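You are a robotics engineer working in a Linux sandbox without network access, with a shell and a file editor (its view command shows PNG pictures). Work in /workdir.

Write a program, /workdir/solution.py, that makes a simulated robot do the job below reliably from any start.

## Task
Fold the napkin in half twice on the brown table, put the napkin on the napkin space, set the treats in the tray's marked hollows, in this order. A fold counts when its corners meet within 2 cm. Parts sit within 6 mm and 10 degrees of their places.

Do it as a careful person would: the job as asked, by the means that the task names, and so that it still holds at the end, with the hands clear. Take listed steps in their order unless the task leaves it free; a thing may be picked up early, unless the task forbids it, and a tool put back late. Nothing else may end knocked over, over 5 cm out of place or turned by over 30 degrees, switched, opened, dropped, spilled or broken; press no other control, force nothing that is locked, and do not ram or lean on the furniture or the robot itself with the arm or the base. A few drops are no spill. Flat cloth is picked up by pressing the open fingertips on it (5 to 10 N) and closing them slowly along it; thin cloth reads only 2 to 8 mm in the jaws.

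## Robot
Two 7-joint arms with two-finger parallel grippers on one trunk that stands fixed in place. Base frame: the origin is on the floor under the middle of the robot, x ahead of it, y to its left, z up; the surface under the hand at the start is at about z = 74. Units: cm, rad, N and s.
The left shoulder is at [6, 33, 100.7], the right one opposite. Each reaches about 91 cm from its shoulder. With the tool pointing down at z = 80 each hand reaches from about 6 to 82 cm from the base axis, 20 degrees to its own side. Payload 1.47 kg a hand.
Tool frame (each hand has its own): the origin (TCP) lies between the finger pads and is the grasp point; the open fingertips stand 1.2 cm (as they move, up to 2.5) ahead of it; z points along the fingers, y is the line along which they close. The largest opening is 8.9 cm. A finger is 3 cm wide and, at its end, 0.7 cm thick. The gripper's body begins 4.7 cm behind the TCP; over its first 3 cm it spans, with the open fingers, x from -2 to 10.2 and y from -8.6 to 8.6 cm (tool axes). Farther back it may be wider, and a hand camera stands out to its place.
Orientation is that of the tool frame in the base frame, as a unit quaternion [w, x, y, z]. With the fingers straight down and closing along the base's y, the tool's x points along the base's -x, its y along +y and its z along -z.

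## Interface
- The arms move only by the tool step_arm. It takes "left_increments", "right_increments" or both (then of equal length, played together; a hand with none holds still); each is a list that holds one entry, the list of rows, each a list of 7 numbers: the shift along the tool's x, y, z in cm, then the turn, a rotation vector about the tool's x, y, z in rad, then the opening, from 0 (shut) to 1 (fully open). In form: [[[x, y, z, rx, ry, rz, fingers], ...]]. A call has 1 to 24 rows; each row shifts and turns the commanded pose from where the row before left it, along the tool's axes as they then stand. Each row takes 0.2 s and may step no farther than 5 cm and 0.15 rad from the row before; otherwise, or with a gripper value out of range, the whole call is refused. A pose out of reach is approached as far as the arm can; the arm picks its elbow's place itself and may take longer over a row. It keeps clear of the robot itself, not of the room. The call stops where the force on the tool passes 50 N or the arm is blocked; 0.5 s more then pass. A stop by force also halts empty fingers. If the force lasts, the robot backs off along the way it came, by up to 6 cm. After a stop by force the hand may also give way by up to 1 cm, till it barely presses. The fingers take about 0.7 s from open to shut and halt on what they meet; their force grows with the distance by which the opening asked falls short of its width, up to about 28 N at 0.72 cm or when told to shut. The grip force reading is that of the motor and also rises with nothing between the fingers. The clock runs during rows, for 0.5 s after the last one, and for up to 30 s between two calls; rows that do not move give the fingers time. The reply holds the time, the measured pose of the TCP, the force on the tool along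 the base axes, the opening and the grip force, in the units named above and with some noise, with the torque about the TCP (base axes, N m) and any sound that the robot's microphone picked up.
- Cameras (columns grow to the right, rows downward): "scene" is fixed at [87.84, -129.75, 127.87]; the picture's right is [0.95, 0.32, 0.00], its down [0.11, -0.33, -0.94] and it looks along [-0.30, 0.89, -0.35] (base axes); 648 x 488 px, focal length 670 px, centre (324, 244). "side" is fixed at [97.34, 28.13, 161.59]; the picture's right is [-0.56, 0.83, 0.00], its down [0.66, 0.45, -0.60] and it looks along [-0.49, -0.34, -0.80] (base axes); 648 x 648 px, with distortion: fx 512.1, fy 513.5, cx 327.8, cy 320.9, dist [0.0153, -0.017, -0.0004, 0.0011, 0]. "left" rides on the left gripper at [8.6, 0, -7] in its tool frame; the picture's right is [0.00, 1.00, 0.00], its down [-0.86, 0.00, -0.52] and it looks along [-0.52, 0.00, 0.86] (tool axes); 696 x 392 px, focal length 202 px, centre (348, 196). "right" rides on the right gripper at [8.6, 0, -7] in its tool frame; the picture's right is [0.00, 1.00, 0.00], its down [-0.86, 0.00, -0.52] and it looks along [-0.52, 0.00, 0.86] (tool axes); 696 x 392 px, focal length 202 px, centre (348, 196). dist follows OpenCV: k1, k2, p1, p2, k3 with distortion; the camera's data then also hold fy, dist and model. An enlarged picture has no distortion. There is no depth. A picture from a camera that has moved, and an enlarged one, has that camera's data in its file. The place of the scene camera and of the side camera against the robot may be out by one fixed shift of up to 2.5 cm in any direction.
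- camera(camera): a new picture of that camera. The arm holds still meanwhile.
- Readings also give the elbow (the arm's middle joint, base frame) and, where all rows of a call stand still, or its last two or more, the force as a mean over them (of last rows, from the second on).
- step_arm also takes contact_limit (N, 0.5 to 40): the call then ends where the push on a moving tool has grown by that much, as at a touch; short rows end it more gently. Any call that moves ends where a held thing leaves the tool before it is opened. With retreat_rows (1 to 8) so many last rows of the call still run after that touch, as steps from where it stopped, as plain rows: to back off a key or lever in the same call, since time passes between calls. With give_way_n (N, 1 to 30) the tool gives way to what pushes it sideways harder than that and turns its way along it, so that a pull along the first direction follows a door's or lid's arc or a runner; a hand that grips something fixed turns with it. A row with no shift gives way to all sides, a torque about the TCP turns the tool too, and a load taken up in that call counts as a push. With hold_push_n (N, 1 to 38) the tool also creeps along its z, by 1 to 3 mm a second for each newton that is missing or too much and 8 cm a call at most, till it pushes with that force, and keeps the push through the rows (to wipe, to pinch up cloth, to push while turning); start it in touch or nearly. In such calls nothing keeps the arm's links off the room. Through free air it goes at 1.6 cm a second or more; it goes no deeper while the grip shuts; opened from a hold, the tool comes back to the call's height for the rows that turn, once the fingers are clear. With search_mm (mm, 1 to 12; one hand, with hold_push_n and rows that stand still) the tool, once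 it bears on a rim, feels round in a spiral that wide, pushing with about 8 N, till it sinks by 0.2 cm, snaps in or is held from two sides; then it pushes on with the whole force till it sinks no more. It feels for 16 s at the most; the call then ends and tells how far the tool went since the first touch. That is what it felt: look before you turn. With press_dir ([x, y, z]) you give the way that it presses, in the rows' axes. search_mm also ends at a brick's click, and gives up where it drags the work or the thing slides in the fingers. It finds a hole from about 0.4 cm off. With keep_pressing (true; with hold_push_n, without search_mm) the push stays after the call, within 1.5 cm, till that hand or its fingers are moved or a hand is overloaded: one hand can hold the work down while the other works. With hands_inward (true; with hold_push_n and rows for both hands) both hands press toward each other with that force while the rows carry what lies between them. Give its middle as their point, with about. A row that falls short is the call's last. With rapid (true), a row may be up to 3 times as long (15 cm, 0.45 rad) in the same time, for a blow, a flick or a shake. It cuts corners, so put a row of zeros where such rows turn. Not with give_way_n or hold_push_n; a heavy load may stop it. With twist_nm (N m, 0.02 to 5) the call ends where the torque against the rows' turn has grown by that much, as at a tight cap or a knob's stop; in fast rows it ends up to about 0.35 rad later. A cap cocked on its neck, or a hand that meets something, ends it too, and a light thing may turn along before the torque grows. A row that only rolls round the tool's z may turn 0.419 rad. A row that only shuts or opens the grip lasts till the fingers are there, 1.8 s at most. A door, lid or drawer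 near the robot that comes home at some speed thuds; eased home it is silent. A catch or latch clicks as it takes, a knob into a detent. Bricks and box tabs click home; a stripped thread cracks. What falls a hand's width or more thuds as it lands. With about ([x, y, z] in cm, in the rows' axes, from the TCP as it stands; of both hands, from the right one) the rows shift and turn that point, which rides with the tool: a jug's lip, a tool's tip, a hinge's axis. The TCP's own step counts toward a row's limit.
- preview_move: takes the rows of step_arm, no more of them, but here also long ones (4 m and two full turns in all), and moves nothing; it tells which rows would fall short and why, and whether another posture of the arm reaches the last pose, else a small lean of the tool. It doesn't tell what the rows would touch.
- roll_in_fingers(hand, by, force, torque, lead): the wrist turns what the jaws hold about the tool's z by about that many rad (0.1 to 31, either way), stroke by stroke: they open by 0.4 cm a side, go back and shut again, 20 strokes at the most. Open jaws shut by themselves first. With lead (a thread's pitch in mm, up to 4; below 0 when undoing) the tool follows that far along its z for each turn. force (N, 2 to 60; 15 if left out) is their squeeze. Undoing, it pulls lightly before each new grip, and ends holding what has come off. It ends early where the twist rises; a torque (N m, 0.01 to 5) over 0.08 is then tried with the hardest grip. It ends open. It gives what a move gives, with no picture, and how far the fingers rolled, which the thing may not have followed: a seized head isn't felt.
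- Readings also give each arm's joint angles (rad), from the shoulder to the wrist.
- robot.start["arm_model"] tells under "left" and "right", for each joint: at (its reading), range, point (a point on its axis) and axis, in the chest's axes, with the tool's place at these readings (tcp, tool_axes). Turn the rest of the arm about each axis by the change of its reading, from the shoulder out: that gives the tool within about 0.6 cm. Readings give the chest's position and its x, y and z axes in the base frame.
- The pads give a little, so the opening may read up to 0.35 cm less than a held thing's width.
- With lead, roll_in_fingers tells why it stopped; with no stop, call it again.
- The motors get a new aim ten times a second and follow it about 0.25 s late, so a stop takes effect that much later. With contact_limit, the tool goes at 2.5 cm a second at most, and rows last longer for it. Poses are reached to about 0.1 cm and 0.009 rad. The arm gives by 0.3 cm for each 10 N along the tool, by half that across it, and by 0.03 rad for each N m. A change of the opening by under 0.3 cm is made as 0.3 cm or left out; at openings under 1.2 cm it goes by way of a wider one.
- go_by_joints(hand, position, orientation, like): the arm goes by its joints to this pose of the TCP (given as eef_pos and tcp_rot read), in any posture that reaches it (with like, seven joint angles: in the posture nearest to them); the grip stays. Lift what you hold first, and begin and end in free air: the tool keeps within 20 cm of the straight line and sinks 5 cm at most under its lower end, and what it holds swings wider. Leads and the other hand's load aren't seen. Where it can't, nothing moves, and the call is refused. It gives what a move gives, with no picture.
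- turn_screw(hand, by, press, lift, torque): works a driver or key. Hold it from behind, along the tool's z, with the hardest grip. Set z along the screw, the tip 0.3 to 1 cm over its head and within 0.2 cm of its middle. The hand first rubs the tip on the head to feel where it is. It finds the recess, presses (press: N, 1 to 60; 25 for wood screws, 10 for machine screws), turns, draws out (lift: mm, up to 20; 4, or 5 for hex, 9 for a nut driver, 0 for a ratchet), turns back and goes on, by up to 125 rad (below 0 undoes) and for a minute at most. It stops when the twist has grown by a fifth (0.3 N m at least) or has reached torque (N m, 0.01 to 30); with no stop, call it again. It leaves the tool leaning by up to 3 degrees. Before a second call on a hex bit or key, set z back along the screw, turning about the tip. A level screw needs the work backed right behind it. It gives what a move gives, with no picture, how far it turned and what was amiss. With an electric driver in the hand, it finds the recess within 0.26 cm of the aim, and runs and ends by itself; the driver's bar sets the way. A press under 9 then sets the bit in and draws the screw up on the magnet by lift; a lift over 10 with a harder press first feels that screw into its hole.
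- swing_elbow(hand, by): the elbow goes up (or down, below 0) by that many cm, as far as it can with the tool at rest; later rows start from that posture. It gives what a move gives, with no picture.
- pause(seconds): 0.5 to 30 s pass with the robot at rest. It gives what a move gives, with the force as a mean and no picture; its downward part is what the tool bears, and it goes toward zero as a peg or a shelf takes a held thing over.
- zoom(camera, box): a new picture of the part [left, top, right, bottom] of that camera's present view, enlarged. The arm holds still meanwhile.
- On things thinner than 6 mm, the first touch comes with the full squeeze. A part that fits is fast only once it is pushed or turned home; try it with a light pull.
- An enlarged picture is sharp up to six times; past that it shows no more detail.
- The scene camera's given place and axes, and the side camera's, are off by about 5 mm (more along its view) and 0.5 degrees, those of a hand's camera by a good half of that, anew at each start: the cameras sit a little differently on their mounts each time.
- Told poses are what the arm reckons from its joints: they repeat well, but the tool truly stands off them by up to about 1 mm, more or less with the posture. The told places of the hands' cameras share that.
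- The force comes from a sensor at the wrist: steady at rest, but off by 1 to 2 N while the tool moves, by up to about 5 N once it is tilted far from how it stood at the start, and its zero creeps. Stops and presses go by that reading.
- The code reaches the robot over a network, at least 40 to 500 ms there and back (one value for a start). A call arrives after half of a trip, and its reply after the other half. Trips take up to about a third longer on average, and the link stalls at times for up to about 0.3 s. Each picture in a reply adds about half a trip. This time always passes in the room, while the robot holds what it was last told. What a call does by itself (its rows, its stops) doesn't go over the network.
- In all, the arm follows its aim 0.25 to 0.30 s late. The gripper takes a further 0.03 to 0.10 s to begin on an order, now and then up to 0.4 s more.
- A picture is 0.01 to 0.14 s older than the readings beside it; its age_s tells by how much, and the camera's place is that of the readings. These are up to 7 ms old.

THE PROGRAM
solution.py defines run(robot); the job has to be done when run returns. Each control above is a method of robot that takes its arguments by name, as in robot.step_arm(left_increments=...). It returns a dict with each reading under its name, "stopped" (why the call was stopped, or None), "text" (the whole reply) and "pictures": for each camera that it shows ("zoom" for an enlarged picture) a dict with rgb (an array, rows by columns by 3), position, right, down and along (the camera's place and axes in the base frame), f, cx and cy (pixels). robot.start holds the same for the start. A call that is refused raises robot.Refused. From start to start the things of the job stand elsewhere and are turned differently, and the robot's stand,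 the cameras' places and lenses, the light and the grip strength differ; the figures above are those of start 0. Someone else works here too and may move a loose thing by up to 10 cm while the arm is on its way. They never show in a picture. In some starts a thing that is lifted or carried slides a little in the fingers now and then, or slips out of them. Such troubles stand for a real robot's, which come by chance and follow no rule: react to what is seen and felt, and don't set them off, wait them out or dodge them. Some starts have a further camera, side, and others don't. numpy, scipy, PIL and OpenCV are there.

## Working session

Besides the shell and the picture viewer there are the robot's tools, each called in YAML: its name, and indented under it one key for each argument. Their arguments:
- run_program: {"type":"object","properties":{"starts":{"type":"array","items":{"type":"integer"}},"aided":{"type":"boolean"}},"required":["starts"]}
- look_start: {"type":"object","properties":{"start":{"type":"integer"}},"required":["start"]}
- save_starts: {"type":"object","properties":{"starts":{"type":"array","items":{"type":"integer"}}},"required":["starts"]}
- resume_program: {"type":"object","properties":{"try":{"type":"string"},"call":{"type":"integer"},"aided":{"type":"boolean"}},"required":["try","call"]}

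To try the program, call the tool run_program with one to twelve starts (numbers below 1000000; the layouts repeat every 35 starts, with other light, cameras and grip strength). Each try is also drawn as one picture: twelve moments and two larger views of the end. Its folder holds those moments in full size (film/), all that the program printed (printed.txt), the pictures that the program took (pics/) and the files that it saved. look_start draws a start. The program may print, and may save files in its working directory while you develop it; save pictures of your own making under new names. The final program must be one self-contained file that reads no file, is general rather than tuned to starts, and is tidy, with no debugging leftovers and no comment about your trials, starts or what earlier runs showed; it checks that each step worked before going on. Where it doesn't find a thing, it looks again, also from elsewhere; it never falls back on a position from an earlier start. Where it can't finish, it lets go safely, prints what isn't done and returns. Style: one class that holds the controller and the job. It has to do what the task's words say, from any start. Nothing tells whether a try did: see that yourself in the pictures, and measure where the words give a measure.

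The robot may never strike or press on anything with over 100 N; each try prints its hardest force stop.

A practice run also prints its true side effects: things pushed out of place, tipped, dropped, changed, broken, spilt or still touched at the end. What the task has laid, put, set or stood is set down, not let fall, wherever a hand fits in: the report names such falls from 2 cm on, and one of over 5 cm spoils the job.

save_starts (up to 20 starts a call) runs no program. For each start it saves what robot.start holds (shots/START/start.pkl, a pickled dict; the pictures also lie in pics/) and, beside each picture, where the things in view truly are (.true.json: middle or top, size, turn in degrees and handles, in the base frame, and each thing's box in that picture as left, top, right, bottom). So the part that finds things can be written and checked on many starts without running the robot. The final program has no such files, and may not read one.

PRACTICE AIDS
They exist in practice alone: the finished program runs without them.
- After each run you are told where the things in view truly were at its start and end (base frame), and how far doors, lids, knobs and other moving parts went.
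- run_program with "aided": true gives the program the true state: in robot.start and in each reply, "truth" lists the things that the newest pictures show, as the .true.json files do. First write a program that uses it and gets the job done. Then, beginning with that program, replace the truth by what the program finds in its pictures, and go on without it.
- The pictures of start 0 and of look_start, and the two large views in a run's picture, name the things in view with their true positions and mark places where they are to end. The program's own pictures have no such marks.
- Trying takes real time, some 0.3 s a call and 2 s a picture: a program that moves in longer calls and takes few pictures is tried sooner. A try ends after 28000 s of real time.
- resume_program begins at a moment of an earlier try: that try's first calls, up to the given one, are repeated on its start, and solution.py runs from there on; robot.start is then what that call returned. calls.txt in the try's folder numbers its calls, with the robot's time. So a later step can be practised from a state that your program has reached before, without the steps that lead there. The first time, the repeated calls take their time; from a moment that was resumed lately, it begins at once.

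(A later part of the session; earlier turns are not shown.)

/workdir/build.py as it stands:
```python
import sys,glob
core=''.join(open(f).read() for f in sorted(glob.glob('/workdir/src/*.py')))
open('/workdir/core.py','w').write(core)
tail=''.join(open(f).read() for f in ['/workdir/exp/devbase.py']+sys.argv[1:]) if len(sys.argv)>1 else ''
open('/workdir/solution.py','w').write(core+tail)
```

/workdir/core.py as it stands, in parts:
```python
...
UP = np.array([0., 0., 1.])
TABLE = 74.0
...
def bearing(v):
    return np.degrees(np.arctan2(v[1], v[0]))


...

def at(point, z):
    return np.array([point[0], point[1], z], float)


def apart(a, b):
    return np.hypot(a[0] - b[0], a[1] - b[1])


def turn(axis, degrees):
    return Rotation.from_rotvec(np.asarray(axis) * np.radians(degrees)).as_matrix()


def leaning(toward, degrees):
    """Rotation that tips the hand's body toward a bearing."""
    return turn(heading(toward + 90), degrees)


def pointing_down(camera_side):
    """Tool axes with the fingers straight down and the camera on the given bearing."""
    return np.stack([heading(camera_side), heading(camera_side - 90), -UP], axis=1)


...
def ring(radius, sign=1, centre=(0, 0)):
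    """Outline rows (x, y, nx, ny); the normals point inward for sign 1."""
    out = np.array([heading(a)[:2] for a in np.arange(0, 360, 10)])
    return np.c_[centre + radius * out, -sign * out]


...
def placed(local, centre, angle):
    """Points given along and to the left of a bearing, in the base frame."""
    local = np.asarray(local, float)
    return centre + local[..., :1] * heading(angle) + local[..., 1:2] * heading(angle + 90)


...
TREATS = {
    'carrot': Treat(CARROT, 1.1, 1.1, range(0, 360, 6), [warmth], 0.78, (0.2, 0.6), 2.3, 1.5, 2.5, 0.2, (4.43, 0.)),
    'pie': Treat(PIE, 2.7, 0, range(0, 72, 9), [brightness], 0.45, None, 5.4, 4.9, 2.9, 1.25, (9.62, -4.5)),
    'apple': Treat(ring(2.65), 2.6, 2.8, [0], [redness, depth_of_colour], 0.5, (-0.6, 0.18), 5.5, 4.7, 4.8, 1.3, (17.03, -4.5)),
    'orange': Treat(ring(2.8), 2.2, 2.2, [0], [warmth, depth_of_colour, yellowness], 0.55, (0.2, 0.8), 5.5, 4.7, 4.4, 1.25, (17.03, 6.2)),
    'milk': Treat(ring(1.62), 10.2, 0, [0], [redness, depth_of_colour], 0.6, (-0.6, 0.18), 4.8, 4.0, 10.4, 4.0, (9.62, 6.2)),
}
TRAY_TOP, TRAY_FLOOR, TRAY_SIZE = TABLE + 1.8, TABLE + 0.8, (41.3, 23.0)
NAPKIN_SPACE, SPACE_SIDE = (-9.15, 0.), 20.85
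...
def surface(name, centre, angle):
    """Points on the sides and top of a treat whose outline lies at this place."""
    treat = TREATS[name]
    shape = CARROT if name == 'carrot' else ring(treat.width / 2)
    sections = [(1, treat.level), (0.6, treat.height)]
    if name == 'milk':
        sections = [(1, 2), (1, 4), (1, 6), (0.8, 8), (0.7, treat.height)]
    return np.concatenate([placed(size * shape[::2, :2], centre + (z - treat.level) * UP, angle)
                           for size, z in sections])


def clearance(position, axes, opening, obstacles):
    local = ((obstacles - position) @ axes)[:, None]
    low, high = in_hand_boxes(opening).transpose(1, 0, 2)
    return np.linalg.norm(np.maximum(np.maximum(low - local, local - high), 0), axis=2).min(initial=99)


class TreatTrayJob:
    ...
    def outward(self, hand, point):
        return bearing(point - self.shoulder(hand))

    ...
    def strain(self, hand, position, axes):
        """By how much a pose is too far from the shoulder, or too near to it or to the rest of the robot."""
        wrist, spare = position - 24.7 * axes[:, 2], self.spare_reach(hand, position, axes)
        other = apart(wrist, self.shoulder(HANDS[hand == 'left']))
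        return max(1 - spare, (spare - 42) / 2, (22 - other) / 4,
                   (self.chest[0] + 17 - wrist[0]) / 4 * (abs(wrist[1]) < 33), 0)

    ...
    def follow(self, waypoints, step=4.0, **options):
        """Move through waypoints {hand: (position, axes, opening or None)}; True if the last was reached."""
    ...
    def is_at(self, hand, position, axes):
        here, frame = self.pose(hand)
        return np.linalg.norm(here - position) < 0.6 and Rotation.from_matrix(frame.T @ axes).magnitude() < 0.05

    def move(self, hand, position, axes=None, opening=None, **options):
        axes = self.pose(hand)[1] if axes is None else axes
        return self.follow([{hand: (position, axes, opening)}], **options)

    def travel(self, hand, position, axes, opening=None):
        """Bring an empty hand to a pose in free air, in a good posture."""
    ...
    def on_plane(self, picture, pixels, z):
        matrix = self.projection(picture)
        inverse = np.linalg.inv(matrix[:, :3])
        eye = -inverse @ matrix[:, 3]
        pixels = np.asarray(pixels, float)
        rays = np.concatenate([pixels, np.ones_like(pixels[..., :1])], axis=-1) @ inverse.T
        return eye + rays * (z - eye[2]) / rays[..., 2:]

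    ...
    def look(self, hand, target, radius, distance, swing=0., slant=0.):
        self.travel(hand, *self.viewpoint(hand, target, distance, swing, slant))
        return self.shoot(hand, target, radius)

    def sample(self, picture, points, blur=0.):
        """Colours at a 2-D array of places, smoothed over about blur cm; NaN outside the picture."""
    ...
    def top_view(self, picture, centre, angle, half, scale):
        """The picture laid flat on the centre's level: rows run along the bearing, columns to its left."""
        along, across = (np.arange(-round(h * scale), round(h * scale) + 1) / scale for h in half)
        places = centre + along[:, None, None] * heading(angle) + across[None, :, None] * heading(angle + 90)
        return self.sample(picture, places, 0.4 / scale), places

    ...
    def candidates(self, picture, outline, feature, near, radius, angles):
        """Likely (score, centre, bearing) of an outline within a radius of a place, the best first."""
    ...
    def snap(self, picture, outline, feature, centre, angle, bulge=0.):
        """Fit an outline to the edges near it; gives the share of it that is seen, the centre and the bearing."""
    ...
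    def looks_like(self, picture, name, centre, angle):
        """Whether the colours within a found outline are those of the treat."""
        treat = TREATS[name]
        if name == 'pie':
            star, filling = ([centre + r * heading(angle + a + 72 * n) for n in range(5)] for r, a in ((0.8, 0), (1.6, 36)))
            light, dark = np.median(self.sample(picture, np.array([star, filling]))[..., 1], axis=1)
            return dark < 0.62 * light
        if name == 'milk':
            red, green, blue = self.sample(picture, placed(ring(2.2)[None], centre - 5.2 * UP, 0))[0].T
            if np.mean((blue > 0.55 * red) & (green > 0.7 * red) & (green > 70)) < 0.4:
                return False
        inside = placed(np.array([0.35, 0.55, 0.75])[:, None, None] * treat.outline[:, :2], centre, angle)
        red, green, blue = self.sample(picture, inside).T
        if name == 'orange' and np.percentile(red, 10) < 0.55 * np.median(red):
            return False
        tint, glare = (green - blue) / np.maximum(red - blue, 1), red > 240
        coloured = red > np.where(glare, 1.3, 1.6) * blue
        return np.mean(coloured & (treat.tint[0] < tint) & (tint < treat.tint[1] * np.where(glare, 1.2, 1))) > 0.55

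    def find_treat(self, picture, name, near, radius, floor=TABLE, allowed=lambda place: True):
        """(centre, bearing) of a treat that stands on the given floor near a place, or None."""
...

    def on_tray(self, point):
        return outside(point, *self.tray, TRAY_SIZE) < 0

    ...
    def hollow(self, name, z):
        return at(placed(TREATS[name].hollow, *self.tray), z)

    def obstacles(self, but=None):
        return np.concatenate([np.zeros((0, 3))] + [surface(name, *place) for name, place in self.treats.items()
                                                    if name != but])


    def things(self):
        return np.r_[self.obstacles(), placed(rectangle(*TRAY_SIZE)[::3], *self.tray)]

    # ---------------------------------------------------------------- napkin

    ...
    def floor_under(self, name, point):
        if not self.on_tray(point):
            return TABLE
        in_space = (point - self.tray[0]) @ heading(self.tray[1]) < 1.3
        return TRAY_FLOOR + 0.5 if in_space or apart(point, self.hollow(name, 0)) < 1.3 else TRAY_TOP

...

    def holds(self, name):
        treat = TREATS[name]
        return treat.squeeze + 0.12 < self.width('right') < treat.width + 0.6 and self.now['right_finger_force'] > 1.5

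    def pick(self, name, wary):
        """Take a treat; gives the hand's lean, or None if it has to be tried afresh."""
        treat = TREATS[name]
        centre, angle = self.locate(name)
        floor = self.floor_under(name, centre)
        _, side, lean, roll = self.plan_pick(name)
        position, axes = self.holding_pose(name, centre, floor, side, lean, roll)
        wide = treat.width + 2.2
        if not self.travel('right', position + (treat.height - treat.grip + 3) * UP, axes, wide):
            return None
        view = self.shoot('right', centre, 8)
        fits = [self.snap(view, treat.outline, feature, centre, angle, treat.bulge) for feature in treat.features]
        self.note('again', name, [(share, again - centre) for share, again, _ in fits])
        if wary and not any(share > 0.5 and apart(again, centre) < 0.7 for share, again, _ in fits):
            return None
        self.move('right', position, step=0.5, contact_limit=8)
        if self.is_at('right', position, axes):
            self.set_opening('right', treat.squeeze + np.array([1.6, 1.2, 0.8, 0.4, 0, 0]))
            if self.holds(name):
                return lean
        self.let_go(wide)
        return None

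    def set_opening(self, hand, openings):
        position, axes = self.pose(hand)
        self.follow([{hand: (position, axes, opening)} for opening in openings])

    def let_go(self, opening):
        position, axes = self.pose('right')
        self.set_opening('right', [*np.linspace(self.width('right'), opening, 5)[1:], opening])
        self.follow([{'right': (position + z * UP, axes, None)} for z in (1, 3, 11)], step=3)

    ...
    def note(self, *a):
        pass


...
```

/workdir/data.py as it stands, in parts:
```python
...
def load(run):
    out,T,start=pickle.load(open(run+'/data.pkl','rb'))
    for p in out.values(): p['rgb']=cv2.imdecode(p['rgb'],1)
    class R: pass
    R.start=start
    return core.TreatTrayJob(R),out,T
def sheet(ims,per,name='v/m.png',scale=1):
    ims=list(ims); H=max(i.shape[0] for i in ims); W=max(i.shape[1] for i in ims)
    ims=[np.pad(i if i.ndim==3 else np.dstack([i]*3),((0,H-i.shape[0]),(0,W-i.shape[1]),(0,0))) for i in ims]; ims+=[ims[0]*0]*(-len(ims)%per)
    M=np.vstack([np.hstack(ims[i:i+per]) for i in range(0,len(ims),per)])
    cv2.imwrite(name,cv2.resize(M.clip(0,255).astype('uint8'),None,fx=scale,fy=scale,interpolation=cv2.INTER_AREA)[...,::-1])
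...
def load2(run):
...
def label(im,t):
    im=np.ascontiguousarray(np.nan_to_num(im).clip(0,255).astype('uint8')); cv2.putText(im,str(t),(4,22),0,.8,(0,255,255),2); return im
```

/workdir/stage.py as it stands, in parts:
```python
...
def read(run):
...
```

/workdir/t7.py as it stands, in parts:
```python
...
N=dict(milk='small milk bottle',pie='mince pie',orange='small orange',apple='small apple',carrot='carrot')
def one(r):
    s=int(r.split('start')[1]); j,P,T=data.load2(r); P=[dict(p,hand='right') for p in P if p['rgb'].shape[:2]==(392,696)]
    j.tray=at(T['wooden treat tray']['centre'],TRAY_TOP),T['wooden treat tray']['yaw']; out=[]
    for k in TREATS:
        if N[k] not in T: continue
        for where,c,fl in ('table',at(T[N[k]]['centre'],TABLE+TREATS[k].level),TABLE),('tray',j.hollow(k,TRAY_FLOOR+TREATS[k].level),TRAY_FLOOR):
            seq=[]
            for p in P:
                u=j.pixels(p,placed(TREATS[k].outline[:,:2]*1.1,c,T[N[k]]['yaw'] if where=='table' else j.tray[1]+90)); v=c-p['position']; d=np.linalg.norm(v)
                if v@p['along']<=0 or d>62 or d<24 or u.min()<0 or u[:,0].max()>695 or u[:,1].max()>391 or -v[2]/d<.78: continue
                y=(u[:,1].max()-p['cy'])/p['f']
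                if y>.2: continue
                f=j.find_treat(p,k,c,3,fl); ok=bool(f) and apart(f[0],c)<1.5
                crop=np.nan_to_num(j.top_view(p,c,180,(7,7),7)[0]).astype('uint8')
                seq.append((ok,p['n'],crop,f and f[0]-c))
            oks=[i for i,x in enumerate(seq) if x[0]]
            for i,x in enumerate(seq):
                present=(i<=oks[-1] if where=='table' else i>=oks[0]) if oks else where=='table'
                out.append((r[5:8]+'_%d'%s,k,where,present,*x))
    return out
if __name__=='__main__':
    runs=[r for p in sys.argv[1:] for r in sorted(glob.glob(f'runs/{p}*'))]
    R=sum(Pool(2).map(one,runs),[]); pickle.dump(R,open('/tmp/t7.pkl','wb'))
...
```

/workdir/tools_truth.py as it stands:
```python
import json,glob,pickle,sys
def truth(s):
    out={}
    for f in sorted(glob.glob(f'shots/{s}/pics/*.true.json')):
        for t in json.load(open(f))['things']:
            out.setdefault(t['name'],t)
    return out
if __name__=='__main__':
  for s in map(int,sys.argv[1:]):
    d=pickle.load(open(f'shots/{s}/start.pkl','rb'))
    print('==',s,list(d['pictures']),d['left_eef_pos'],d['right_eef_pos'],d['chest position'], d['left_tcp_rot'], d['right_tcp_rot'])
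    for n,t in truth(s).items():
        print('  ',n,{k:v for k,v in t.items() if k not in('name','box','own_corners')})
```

View /workdir/v/m.png

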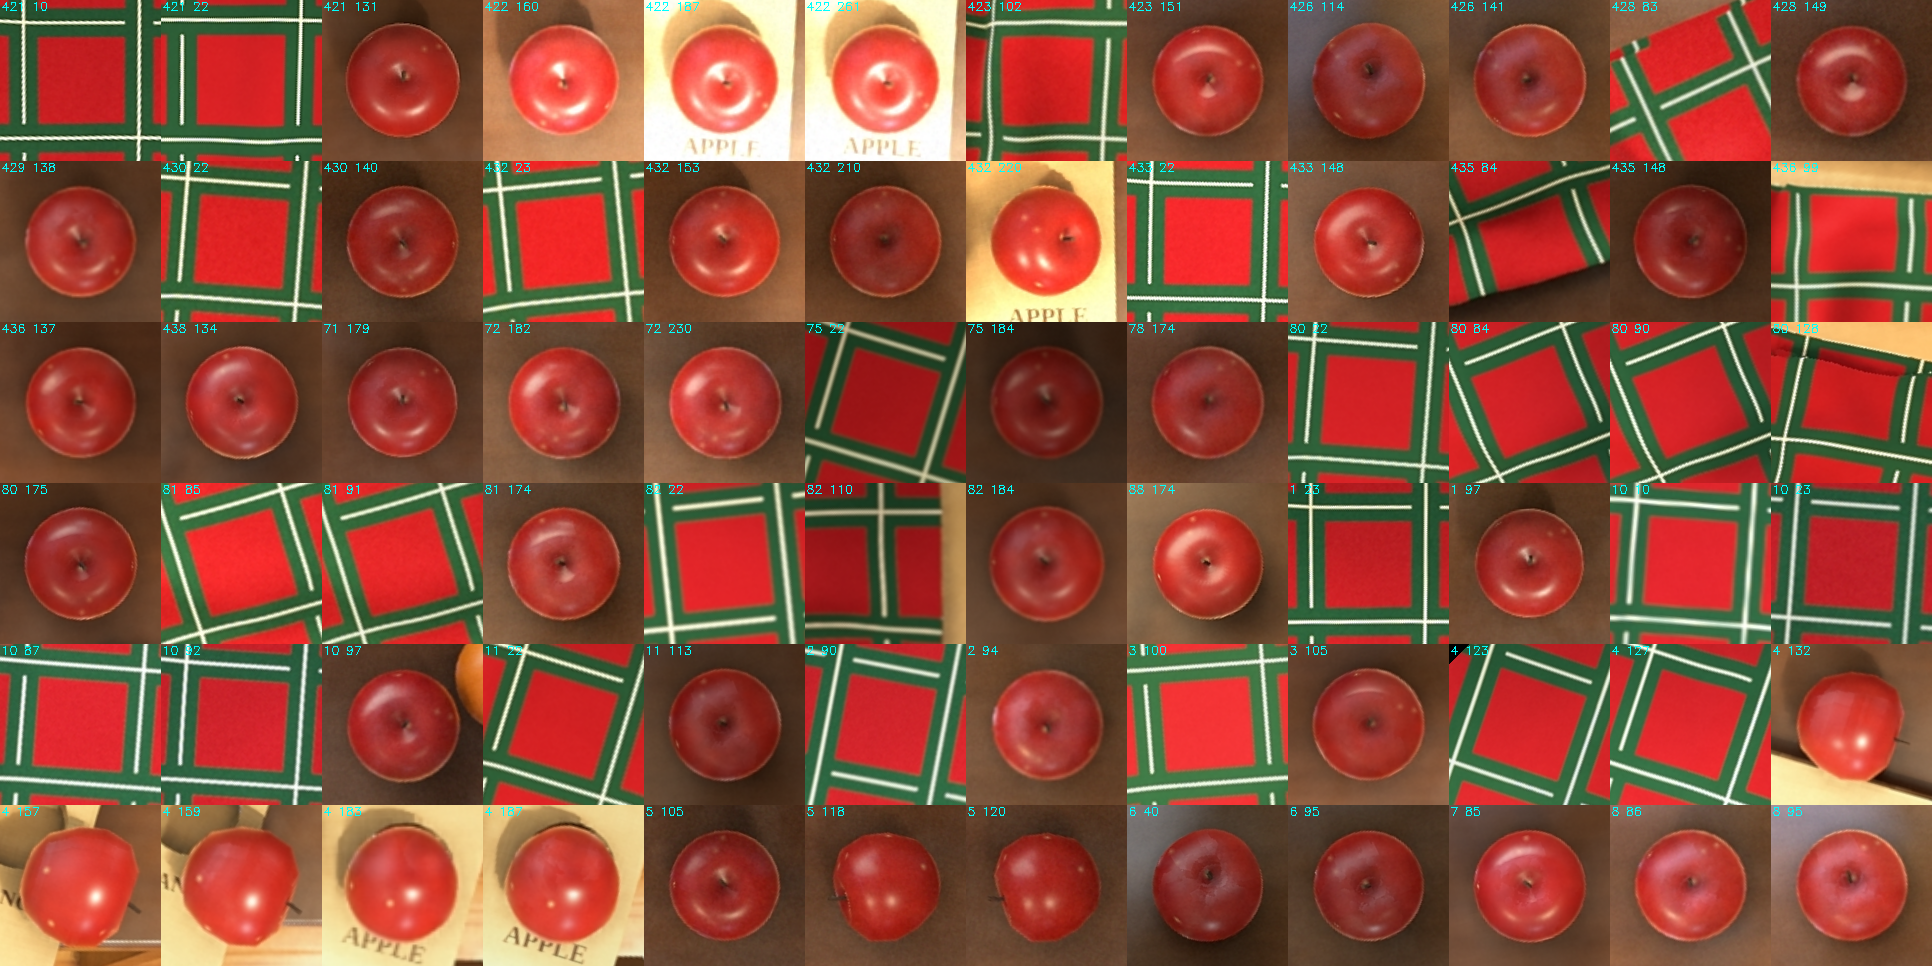

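```bash
cd /workdir && python - <<'E'
p='src/a_head.py'; s=open(p).read()
s=s.replace('''TRAY_TOP, TRAY_FLOOR, TRAY_SIZE''','''STEMS = {'apple': 2.5, 'orange': 2.2}  # how far the dark stalk or calyx lies from the fruit's middle
DIRECTIONS = np.array([turn(UP, 137.508 * n) @ [np.sqrt(1 - z * z), 0, z] for n, z in enumerate(np.linspace(1, -1, 3000))])
TRAY_TOP, TRAY_FLOOR, TRAY_SIZE''',1)
s=s.replace('''def at(point, z):''','''def tilt(direction):
    return np.degrees(np.arccos(np.clip(direction[2], -1, 1)))


def at(point, z):''')
open(p,'w').write(s)
p='src/e_thing_vision.py'; s=open(p).read()
s=s.replace('''        if name == 'milk':
            red, green''','''        if name == 'apple':
            red, green, _ = self.sample(picture, placed(ring(3.1)[None], centre, 0))[0].T
            if np.mean(green > 1.1 * red) > 0.25:  # a square of the plaid
                return False
        if name == 'milk':
            red, green''')
s=s.replace('''    def on_tray(self, point):''','''    def stem_evidence(self, picture, name, centre):
        """For each of DIRECTIONS, how much the picture speaks for or against the fruit's stem lying that way."""
        treat = TREATS[name]
        centre = max((self.snap(picture, treat.outline, feature, centre, 0, treat.bulge) for feature in treat.features),
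                     key=lambda fit: fit[0])[1]
        sight = picture['position'] - centre
        scale = picture['f'] / np.linalg.norm(sight)
        red = np.log(ndimage.gaussian_filter(picture['rgb'][..., 0] + 20., 0.04 * scale))
        dark = ndimage.maximum_filter(ndimage.black_tophat(red, int(0.8 * scale)), int(0.3 * scale) | 1)
        dark = ndimage.gaussian_filter(np.minimum(dark, 0.4), 0.12 * scale)
        seen = self.sample(dict(picture, rgb=dark), (centre + STEMS[name] * DIRECTIONS)[None])[0]
        facing = np.clip(3 * DIRECTIONS @ sight / np.linalg.norm(sight), 0, 1)
        return facing * np.nan_to_num(seen - 0.15)

    def on_tray(self, point):''')
open(p,'w').write(s)
p='src/h_treats.py'; s=open(p).read()
s=s.replace('''    def holds(self, name):''','''    def find_stem(self, name, centre):
        """Which way a fruit's stem points, or None if it shows from no side."""
        evidence = 0
        for swing, slant in (0, 0), (0, -35), (0, 35), (90, 0):
            view = self.look('right', centre, 5, 24, swing, slant)
            evidence = evidence + self.stem_evidence(view, name, centre)
            stem = DIRECTIONS[evidence.argmax()]
            self.note('stem', name, slant, evidence.max(), tilt(stem), bearing(stem))
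            if tilt(stem) < 10 and evidence.max() > 0.1:
                break
        return stem if evidence.max() > 0.1 else None

    def turn_upright(self, name, stem):
        """Take a fruit that lies askew, pitch the hand so that the stem comes up as far as may be, and set it down."""
        centre, wide = self.treats[name][0], TREATS[name].width + 2.2
        centre = at(centre, self.floor_under(name, centre) + TREATS[name].width / 2)
        things = self.obstacles(name) if self.on_tray(centre) else self.things(name)
        options = []
        for side in self.outward('right', centre) + np.arange(-120, 121, 10):
            poses = []
            for lean in range(-20, 61, 5):
                axes = leaning(side + 180, lean) @ pointing_down(side)
                position = centre - 1.3 * axes[:, 2]
                if not self.strain('right', position + 4 * UP, axes) and clearance(position, axes, wide, things) > 0.7:
                    poses.append((position, axes))
            options += [(tilt(last[1] @ first[1].T @ stem) + (tilt(-first[1][:, 2]) + tilt(-last[1][:, 2])) / 20, first, last)
                        for first, last in itertools.permutations(poses, 2)]
        if not options:
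            return
        left, first, last = min(options, key=lambda option: option[0])
        self.note('upright', left, [(bearing(axes[:, 0]), np.degrees(np.arcsin(axes[2, 0]))) for _, axes in (first, last)])
        if self.travel('right', first[0] + 7 * UP, first[1], wide) and self.grip(name, *first):
            self.follow([{'right': (position + 1.2 * UP, axes, None)} for position, axes in (first, last)], step=2)
            self.move('right', last[0] - 0.9 * UP, last[1], step=0.15, contact_limit=3)
            self.let_go(wide)

    def grip(self, name, position, axes):
        """Lower the open hand round a treat and shut it; if that fails, lift it clear again."""
        treat = TREATS[name]
        self.move('right', position, step=0.5, contact_limit=8)
        if self.is_at('right', position, axes):
            self.set_opening('right', treat.squeeze + np.array([1.6, 1.2, 0.8, 0.4, 0, 0]))
            if self.holds(name):
                return True
        self.let_go(treat.width + 2.2)
        return False

    def holds(self, name):''')
a=s.index("        self.move('right', position, step=0.5, contact_limit=8)\n        if self.is_at('right', position, axes):\n            self.set_opening('right', treat.squeeze + np.array([1.6, 1.2, 0.8, 0.4, 0, 0]))\n            if self.holds(name):\n                return lean"); b=s.index("    def set_opening")
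s=s[:a]+"        return lean if self.grip(name, position, axes) else None\n\n"+s[b:]
open(p,'w').write(s)
p='src/f_survey.py'; s=open(p).read()
s=s.replace('''

    def things(self):
        return np.r_[self.obstacles(),''','''
    def things(self, but=None):
        return np.r_[self.obstacles(but),'''); open(p,'w').write(s)
E
python build.py; cat > t10.py <<'E'
import data,core,numpy as np,pickle,cv2
from core import *
R=pickle.load(open('/tmp/t9.pkl','rb')); j=data.load2('runs/040_start421')[0]; out={'apple':[],'orange':[]}
for tag,k,p,c in R:
    if not j.looks_like(p,k,c,0): continue
    e=j.stem_evidence(p,k,c); d=DIRECTIONS[e.argmax()]
    out[k].append('%s/%d %.2f %.0f(%.2f)'%(tag[4:],p['n'],e.max(),tilt(d),e[:25].max()))
for k in out: print(k,' | '.join(out[k]))
E
python t10.py
```

```text
apple 421/131 0.20 0(0.20) | 422/160 0.19 0(0.19) | 422/187 0.18 5(0.18) | 422/261 0.18 5(0.18) | 423/151 0.20 5(0.20) | 426/114 0.24 6(0.24) | 426/141 0.24 0(0.24) | 428/149 0.20 0(0.20) | 429/138 0.20 3(0.20) | 430/140 0.22 0(0.22) | 432/153 0.20 4(0.20) | 432/210 0.22 0(0.22) | 432/220 0.22 22(-0.04) | 433/148 0.22 6(0.22) | 435/148 0.17 0(0.17) | 436/137 0.20 0(0.20) | 438/134 0.23 0(0.23) | 71/179 0.19 0(0.19) | 72/182 0.19 0(0.19) | 72/230 0.21 4(0.21) | 75/184 0.19 0(0.19) | 78/174 0.20 0(0.20) | 80/175 0.24 0(0.24) | 81/174 0.22 0(0.22) | 82/184 0.22 0(0.22) | 88/174 0.23 2(0.23) | 1/97 0.20 0(0.20) | 10/97 0.22 3(0.22) | 11/113 0.23 0(0.23) | 2/94 0.22 3(0.22) | 3/105 0.19 5(0.19) | 4/132 0.22 68(-0.13) | 4/157 0.01 76(-0.14) | 4/159 0.13 75(-0.13) | 4/183 -0.00 88(-0.12) | 4/187 -0.00 88(-0.11) | 5/105 0.21 4(0.21) | 5/118 0.20 67(-0.11) | 5/120 0.11 70(-0.11) | 6/40 0.24 6(0.24) | 6/95 0.23 2(0.23) | 7/85 0.22 0(0.22) | 8/86 0.21 0(0.21) | 8/95 0.22 0(0.22)
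orange 421/160 0.25 63(-0.12) | 421/180 0.25 0(0.25) | 422/183 0.19 3(0.19) | 422/192 0.17 4(0.17) | 422/233 0.15 4(0.15) | 422/239 0.10 4(0.10) | 422/257 0.15 4(0.15) | 422/265 0.13 5(0.13) | 423/172 0.25 0(0.25) | 423/201 0.25 0(0.25) | 423/212 0.22 69(-0.13) | 423/221 0.22 67(-0.14) | 423/229 0.22 67(-0.13) | 426/166 0.25 62(-0.14) | 426/188 0.24 0(0.24) | 428/171 0.25 0(0.25) | 429/130 0.25 57(-0.12) | 429/159 0.25 0(0.25) | 430/127 0.25 59(-0.11) | 430/161 0.25 0(0.25) | 430/204 0.25 57(-0.14) | 432/162 0.25 0(0.25) | 433/168 0.25 0(0.25) | 433/222 0.25 0(0.25) | 435/168 0.25 0(0.25) | 436/158 0.25 0(0.25) | 438/126 0.25 63(-0.14) | 438/155 0.25 0(0.25) | 71/200 0.25 0(0.25) | 72/191 0.25 0(0.25) | 75/204 0.25 0(0.25) | 78/195 0.25 0(0.25) | 80/155 0.25 62(-0.14) | 80/195 0.25 0(0.25) | 81/195 0.25 0(0.25) | 81/228 0.25 0(0.25) | 82/206 0.25 0(0.25) | 88/194 0.25 0(0.25) | 1/122 0.25 0(0.25) | 10/97 0.25 0(0.25) | 10/120 0.25 0(0.25) | 11/136 0.25 0(0.25) | 2/116 0.25 0(0.25) | 3/72 0.25 62(-0.13) | 3/130 0.25 0(0.25) | 3/134 0.25 0(0.25) | 3/138 0.24 0(0.24) | 3/199 0.25 0(0.25) | 3/204 0.25 0(0.25) | 4/207 0.25 0(0.25) | 5/120 -0.00 78(-0.10) | 5/141 0.25 0(0.25) | 6/62 0.25 56(-0.14) | 6/116 0.25 0(0.25) | 7/108 0.25 0(0.25) | 7/144 0.25 0(0.25) | 8/118 0.25 0(0.25) | 8/138 0.24 0(0.24) | 8/141 0.22 0(0.22) | 8/147 0.15 4(0.15) | 8/154 0.24 0(0.24) | 8/184 0.19 0(0.19) | 8/191 0.23 0(0.23)
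```

```bash
cd /workdir && cat >> t10.py <<'E'
ims=[]
for tag,k,p,c in R:
    if k=='orange' and tilt(DIRECTIONS[j.stem_evidence(p,k,c).argmax()])>15:
        im=np.nan_to_num(j.top_view(p,c,180,(4,4),15)[0]).astype('uint8'); cv2.putText(im,'%s %d'%(tag[4:],p['n']),(1,10),0,.4,(0,255,255),1); ims.append(im)
        red,g,b=j.sample(p,placed(np.array([0.35, 0.55, 0.75])[:, None, None] * TREATS[k].outline[:, :2], c,0)).T
        print(tag,p['n'],np.percentile(red,[10,25,50,75,90]).round(),np.percentile(g,[10,25,50,75,90]).round())
data.sheet(ims,14)
E
python t10.py | tail -14
```

```text
orange 421/160 0.25 63(-0.12) | 421/180 0.25 0(0.25) | 422/183 0.19 3(0.19) | 422/192 0.17 4(0.17) | 422/233 0.15 4(0.15) | 422/239 0.10 4(0.10) | 422/257 0.15 4(0.15) | 422/265 0.13 5(0.13) | 423/172 0.25 0(0.25) | 423/201 0.25 0(0.25) | 423/212 0.22 69(-0.13) | 423/221 0.22 67(-0.14) | 423/229 0.22 67(-0.13) | 426/166 0.25 62(-0.14) | 426/188 0.24 0(0.24) | 428/171 0.25 0(0.25) | 429/130 0.25 57(-0.12) | 429/159 0.25 0(0.25) | 430/127 0.25 59(-0.11) | 430/161 0.25 0(0.25) | 430/204 0.25 57(-0.14) | 432/162 0.25 0(0.25) | 433/168 0.25 0(0.25) | 433/222 0.25 0(0.25) | 435/168 0.25 0(0.25) | 436/158 0.25 0(0.25) | 438/126 0.25 63(-0.14) | 438/155 0.25 0(0.25) | 71/200 0.25 0(0.25) | 72/191 0.25 0(0.25) | 75/204 0.25 0(0.25) | 78/195 0.25 0(0.25) | 80/155 0.25 62(-0.14) | 80/195 0.25 0(0.25) | 81/195 0.25 0(0.25) | 81/228 0.25 0(0.25) | 82/206 0.25 0(0.25) | 88/194 0.25 0(0.25) | 1/122 0.25 0(0.25) | 10/97 0.25 0(0.25) | 10/120 0.25 0(0.25) | 11/136 0.25 0(0.25) | 2/116 0.25 0(0.25) | 3/72 0.25 62(-0.13) | 3/130 0.25 0(0.25) | 3/134 0.25 0(0.25) | 3/138 0.24 0(0.24) | 3/199 0.25 0(0.25) | 3/204 0.25 0(0.25) | 4/207 0.25 0(0.25) | 5/120 -0.00 78(-0.10) | 5/141 0.25 0(0.25) | 6/62 0.25 56(-0.14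) | 6/116 0.25 0(0.25) | 7/108 0.25 0(0.25) | 7/144 0.25 0(0.25) | 8/118 0.25 0(0.25) | 8/138 0.24 0(0.24) | 8/141 0.22 0(0.22) | 8/147 0.15 4(0.15) | 8/154 0.24 0(0.24) | 8/184 0.19 0(0.19) | 8/191 0.23 0(0.23)
040_421 160 [ 68.  78. 100. 241. 247.] [ 38.  48.  72. 183. 193.]
040_423 212 [202. 221. 232. 237. 238.] [100. 113. 127. 139. 152.]
040_423 221 [217. 241. 251. 254. 255.] [107. 121. 137. 150. 163.]
040_423 229 [218. 239. 249. 254. 255.] [106. 120. 137. 150. 161.]
040_426 166 [ 91.  97. 131. 253. 255.] [ 53.  66.  99. 227. 236.]
040_429 130 [ 78.  92. 112. 221. 234.] [ 51.  61.  78. 168. 179.]
040_430 127 [ 70.  80. 107. 244. 251.] [ 37.  46.  76. 183. 193.]
040_430 204 [ 85.  91. 131. 252. 255.] [ 44.  55.  94. 208. 221.]
040_438 126 [ 74.  79. 118. 221. 223.] [ 41.  50.  92. 193. 201.]
031_80 155 [ 75.  85. 109. 253. 255.] [ 38.  53.  88. 201. 212.]
023_3 72 [ 79.  82. 104. 236. 240.] [ 44.  49.  75. 181. 189.]
023_5 120 [ 92.  95. 100. 104. 106.] [59. 62. 65. 68. 70.]
023_6 62 [ 81.  88. 116. 252. 254.] [ 47.  57.  88. 231. 241.]
```

View /workdir/v/m.png

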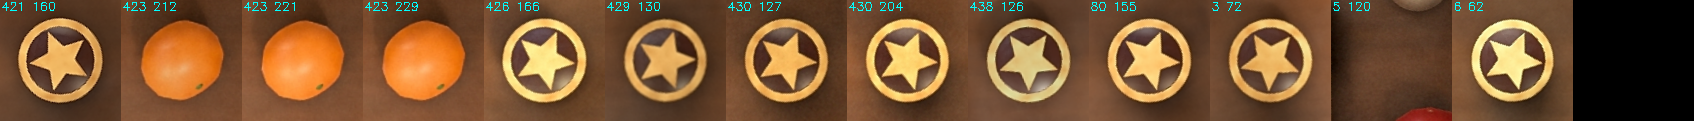

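```bash
cd /workdir && sed -i "s/np.percentile(red, 10) < 0.55 \* np.median(red)/np.percentile(red, 10) < 0.55 * np.percentile(red, 85)/" src/e_thing_vision.py && python build.py && cat > t11.py <<'E'
"""wide search over stored pictures; shows finds that are neither at the start place nor in the hollow"""
import data,core,numpy as np,glob,sys,pickle,cv2
from core import *
from t7 import N
from multiprocessing import Pool
def one(r):
    s=int(r.split('start')[1]); j,P,T=data.load2(r); P=[dict(p,hand='right') for p in P if p['rgb'].shape[:2]==(392,696)][13::int(sys.argv[1])]; out=[]
    j.tray=at(T['wooden treat tray']['centre'],TRAY_TOP),T['wooden treat tray']['yaw']; last={}
    for p in P:
        if p['position'][2]<98: continue
        c=j.on_plane(p,[348,196],75)
        for k in TREATS:
          for fl,ok in (TABLE,lambda x:not j.on_tray(x)),(TRAY_TOP,j.on_tray):
            f=j.find_treat(p,k,c,34 if fl==TABLE else 24,fl,ok)
            if f and (N[k] not in T or apart(f[0],T[N[k]]['centre'])>1.2) and apart(f[0],j.hollow(k,0))>2 and apart(f[0],last.get(k,(0,0)))>1:
                last[k]=f[0]
                im=np.nan_to_num(j.top_view(p,f[0],180,(7,7),7)[0]).astype('uint8'); cv2.putText(im,'%d %s %d'%(s,k[0],p['n']),(1,10),0,.38,(0,255,255),1); out.append(im)
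    return out
if __name__=='__main__':
    R=sum(Pool(2).map(one,[r for p in sys.argv[2:] for r in sorted(glob.glob(f'runs/{p}*'))]),[]); print(len(R)); data.sheet(R[:216],18)
E
time python t11.py 3 040 031 023
```

```text
65
real	2m35.510s
user	4m44.917s
sys	0m1.896s
```

View /workdir/v/m.png

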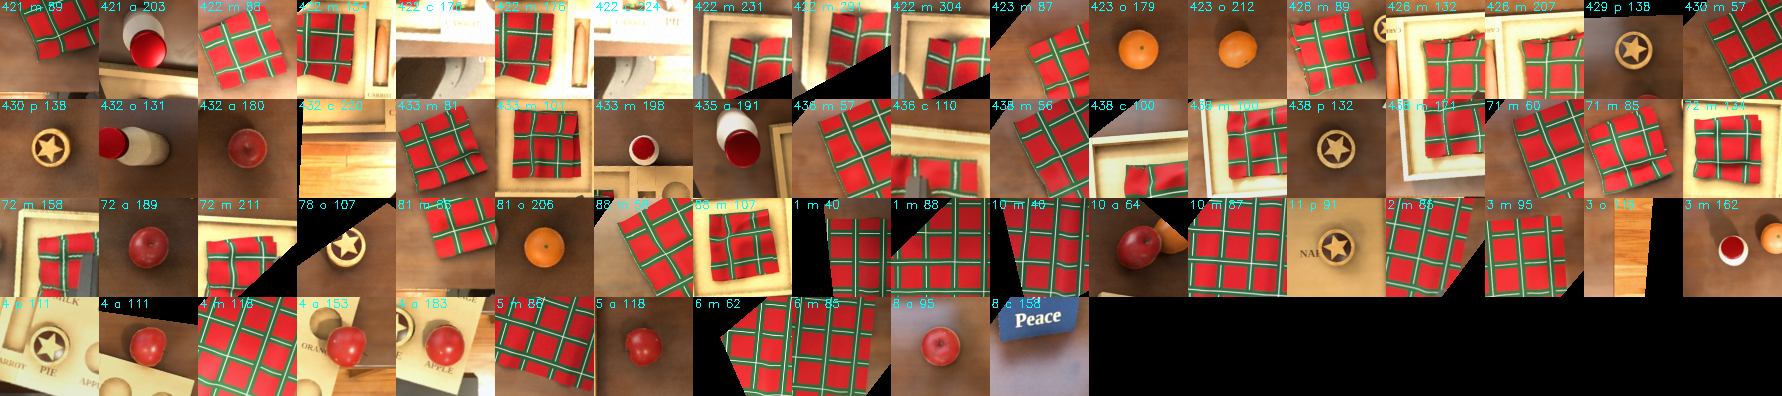

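```bash
cd /workdir && cat > t12.py <<'E'
import data,core,numpy as np
from core import *
np.set_printoptions(precision=2,suppress=True,linewidth=200)
ims=[]
for r,k,n in [('040_start422','carrot',170),('040_start422','carrot',224),('040_start432','carrot',220),('040_start436','carrot',110),('040_start438','carrot',100),('023_start8','carrot',158),('040_start432','orange',131),('031_start78','orange',107),('023_start3','orange',116),('023_start5','orange',120)]:
    j,P,T=data.load2('runs/'+r); p=[dict(q,hand='right') for q in P if q['n']==n][0]; c=j.on_plane(p,[348,196],75); t=TREATS[k]
    j.tray=at(T['wooden treat tray']['centre'],TRAY_TOP),T['wooden treat tray']['yaw']
    for fl in TABLE,TRAY_TOP:
      for f in t.features:
        for sc,ce,an in [x for x in j.candidates(p,t.outline,f,at(c,fl+t.level),34,t.turns) if x[0]>t.least and j.on_tray(x[1])==(fl>74)][:6]:
            if j.looks_like(p,k,ce,an):
                sh,c2,a2=j.snap(p,t.outline,f,ce,an,t.bulge)
                if sh>.65:
                    print(r[9:],k,n,f.__name__,'%.2f %.2f'%(sc,sh),ce,c2-ce,j.looks_like(p,k,c2,a2))
                    im=np.nan_to_num(j.top_view(p,ce,180,(7,7),10)[0]).astype('uint8'); ims.append(data.label(im,r[9:]))
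data.sheet(ims,13)
E
python t12.py
```

```text
Traceback (most recent call last):
  File "/workdir/t12.py", line 6, in <module>
    j,P,T=data.load2('runs/'+r); p=[dict(q,hand='right') for q in P if q['n']==n][0]; c=j.on_plane(p,[348,196],75); t=TREATS[k]
                                   ~~~~~~~~~~~~~~~~~~~~~~~~~~~~~~~~~~~~~~~~~~~~~~^^^
IndexError: list index out of range
```

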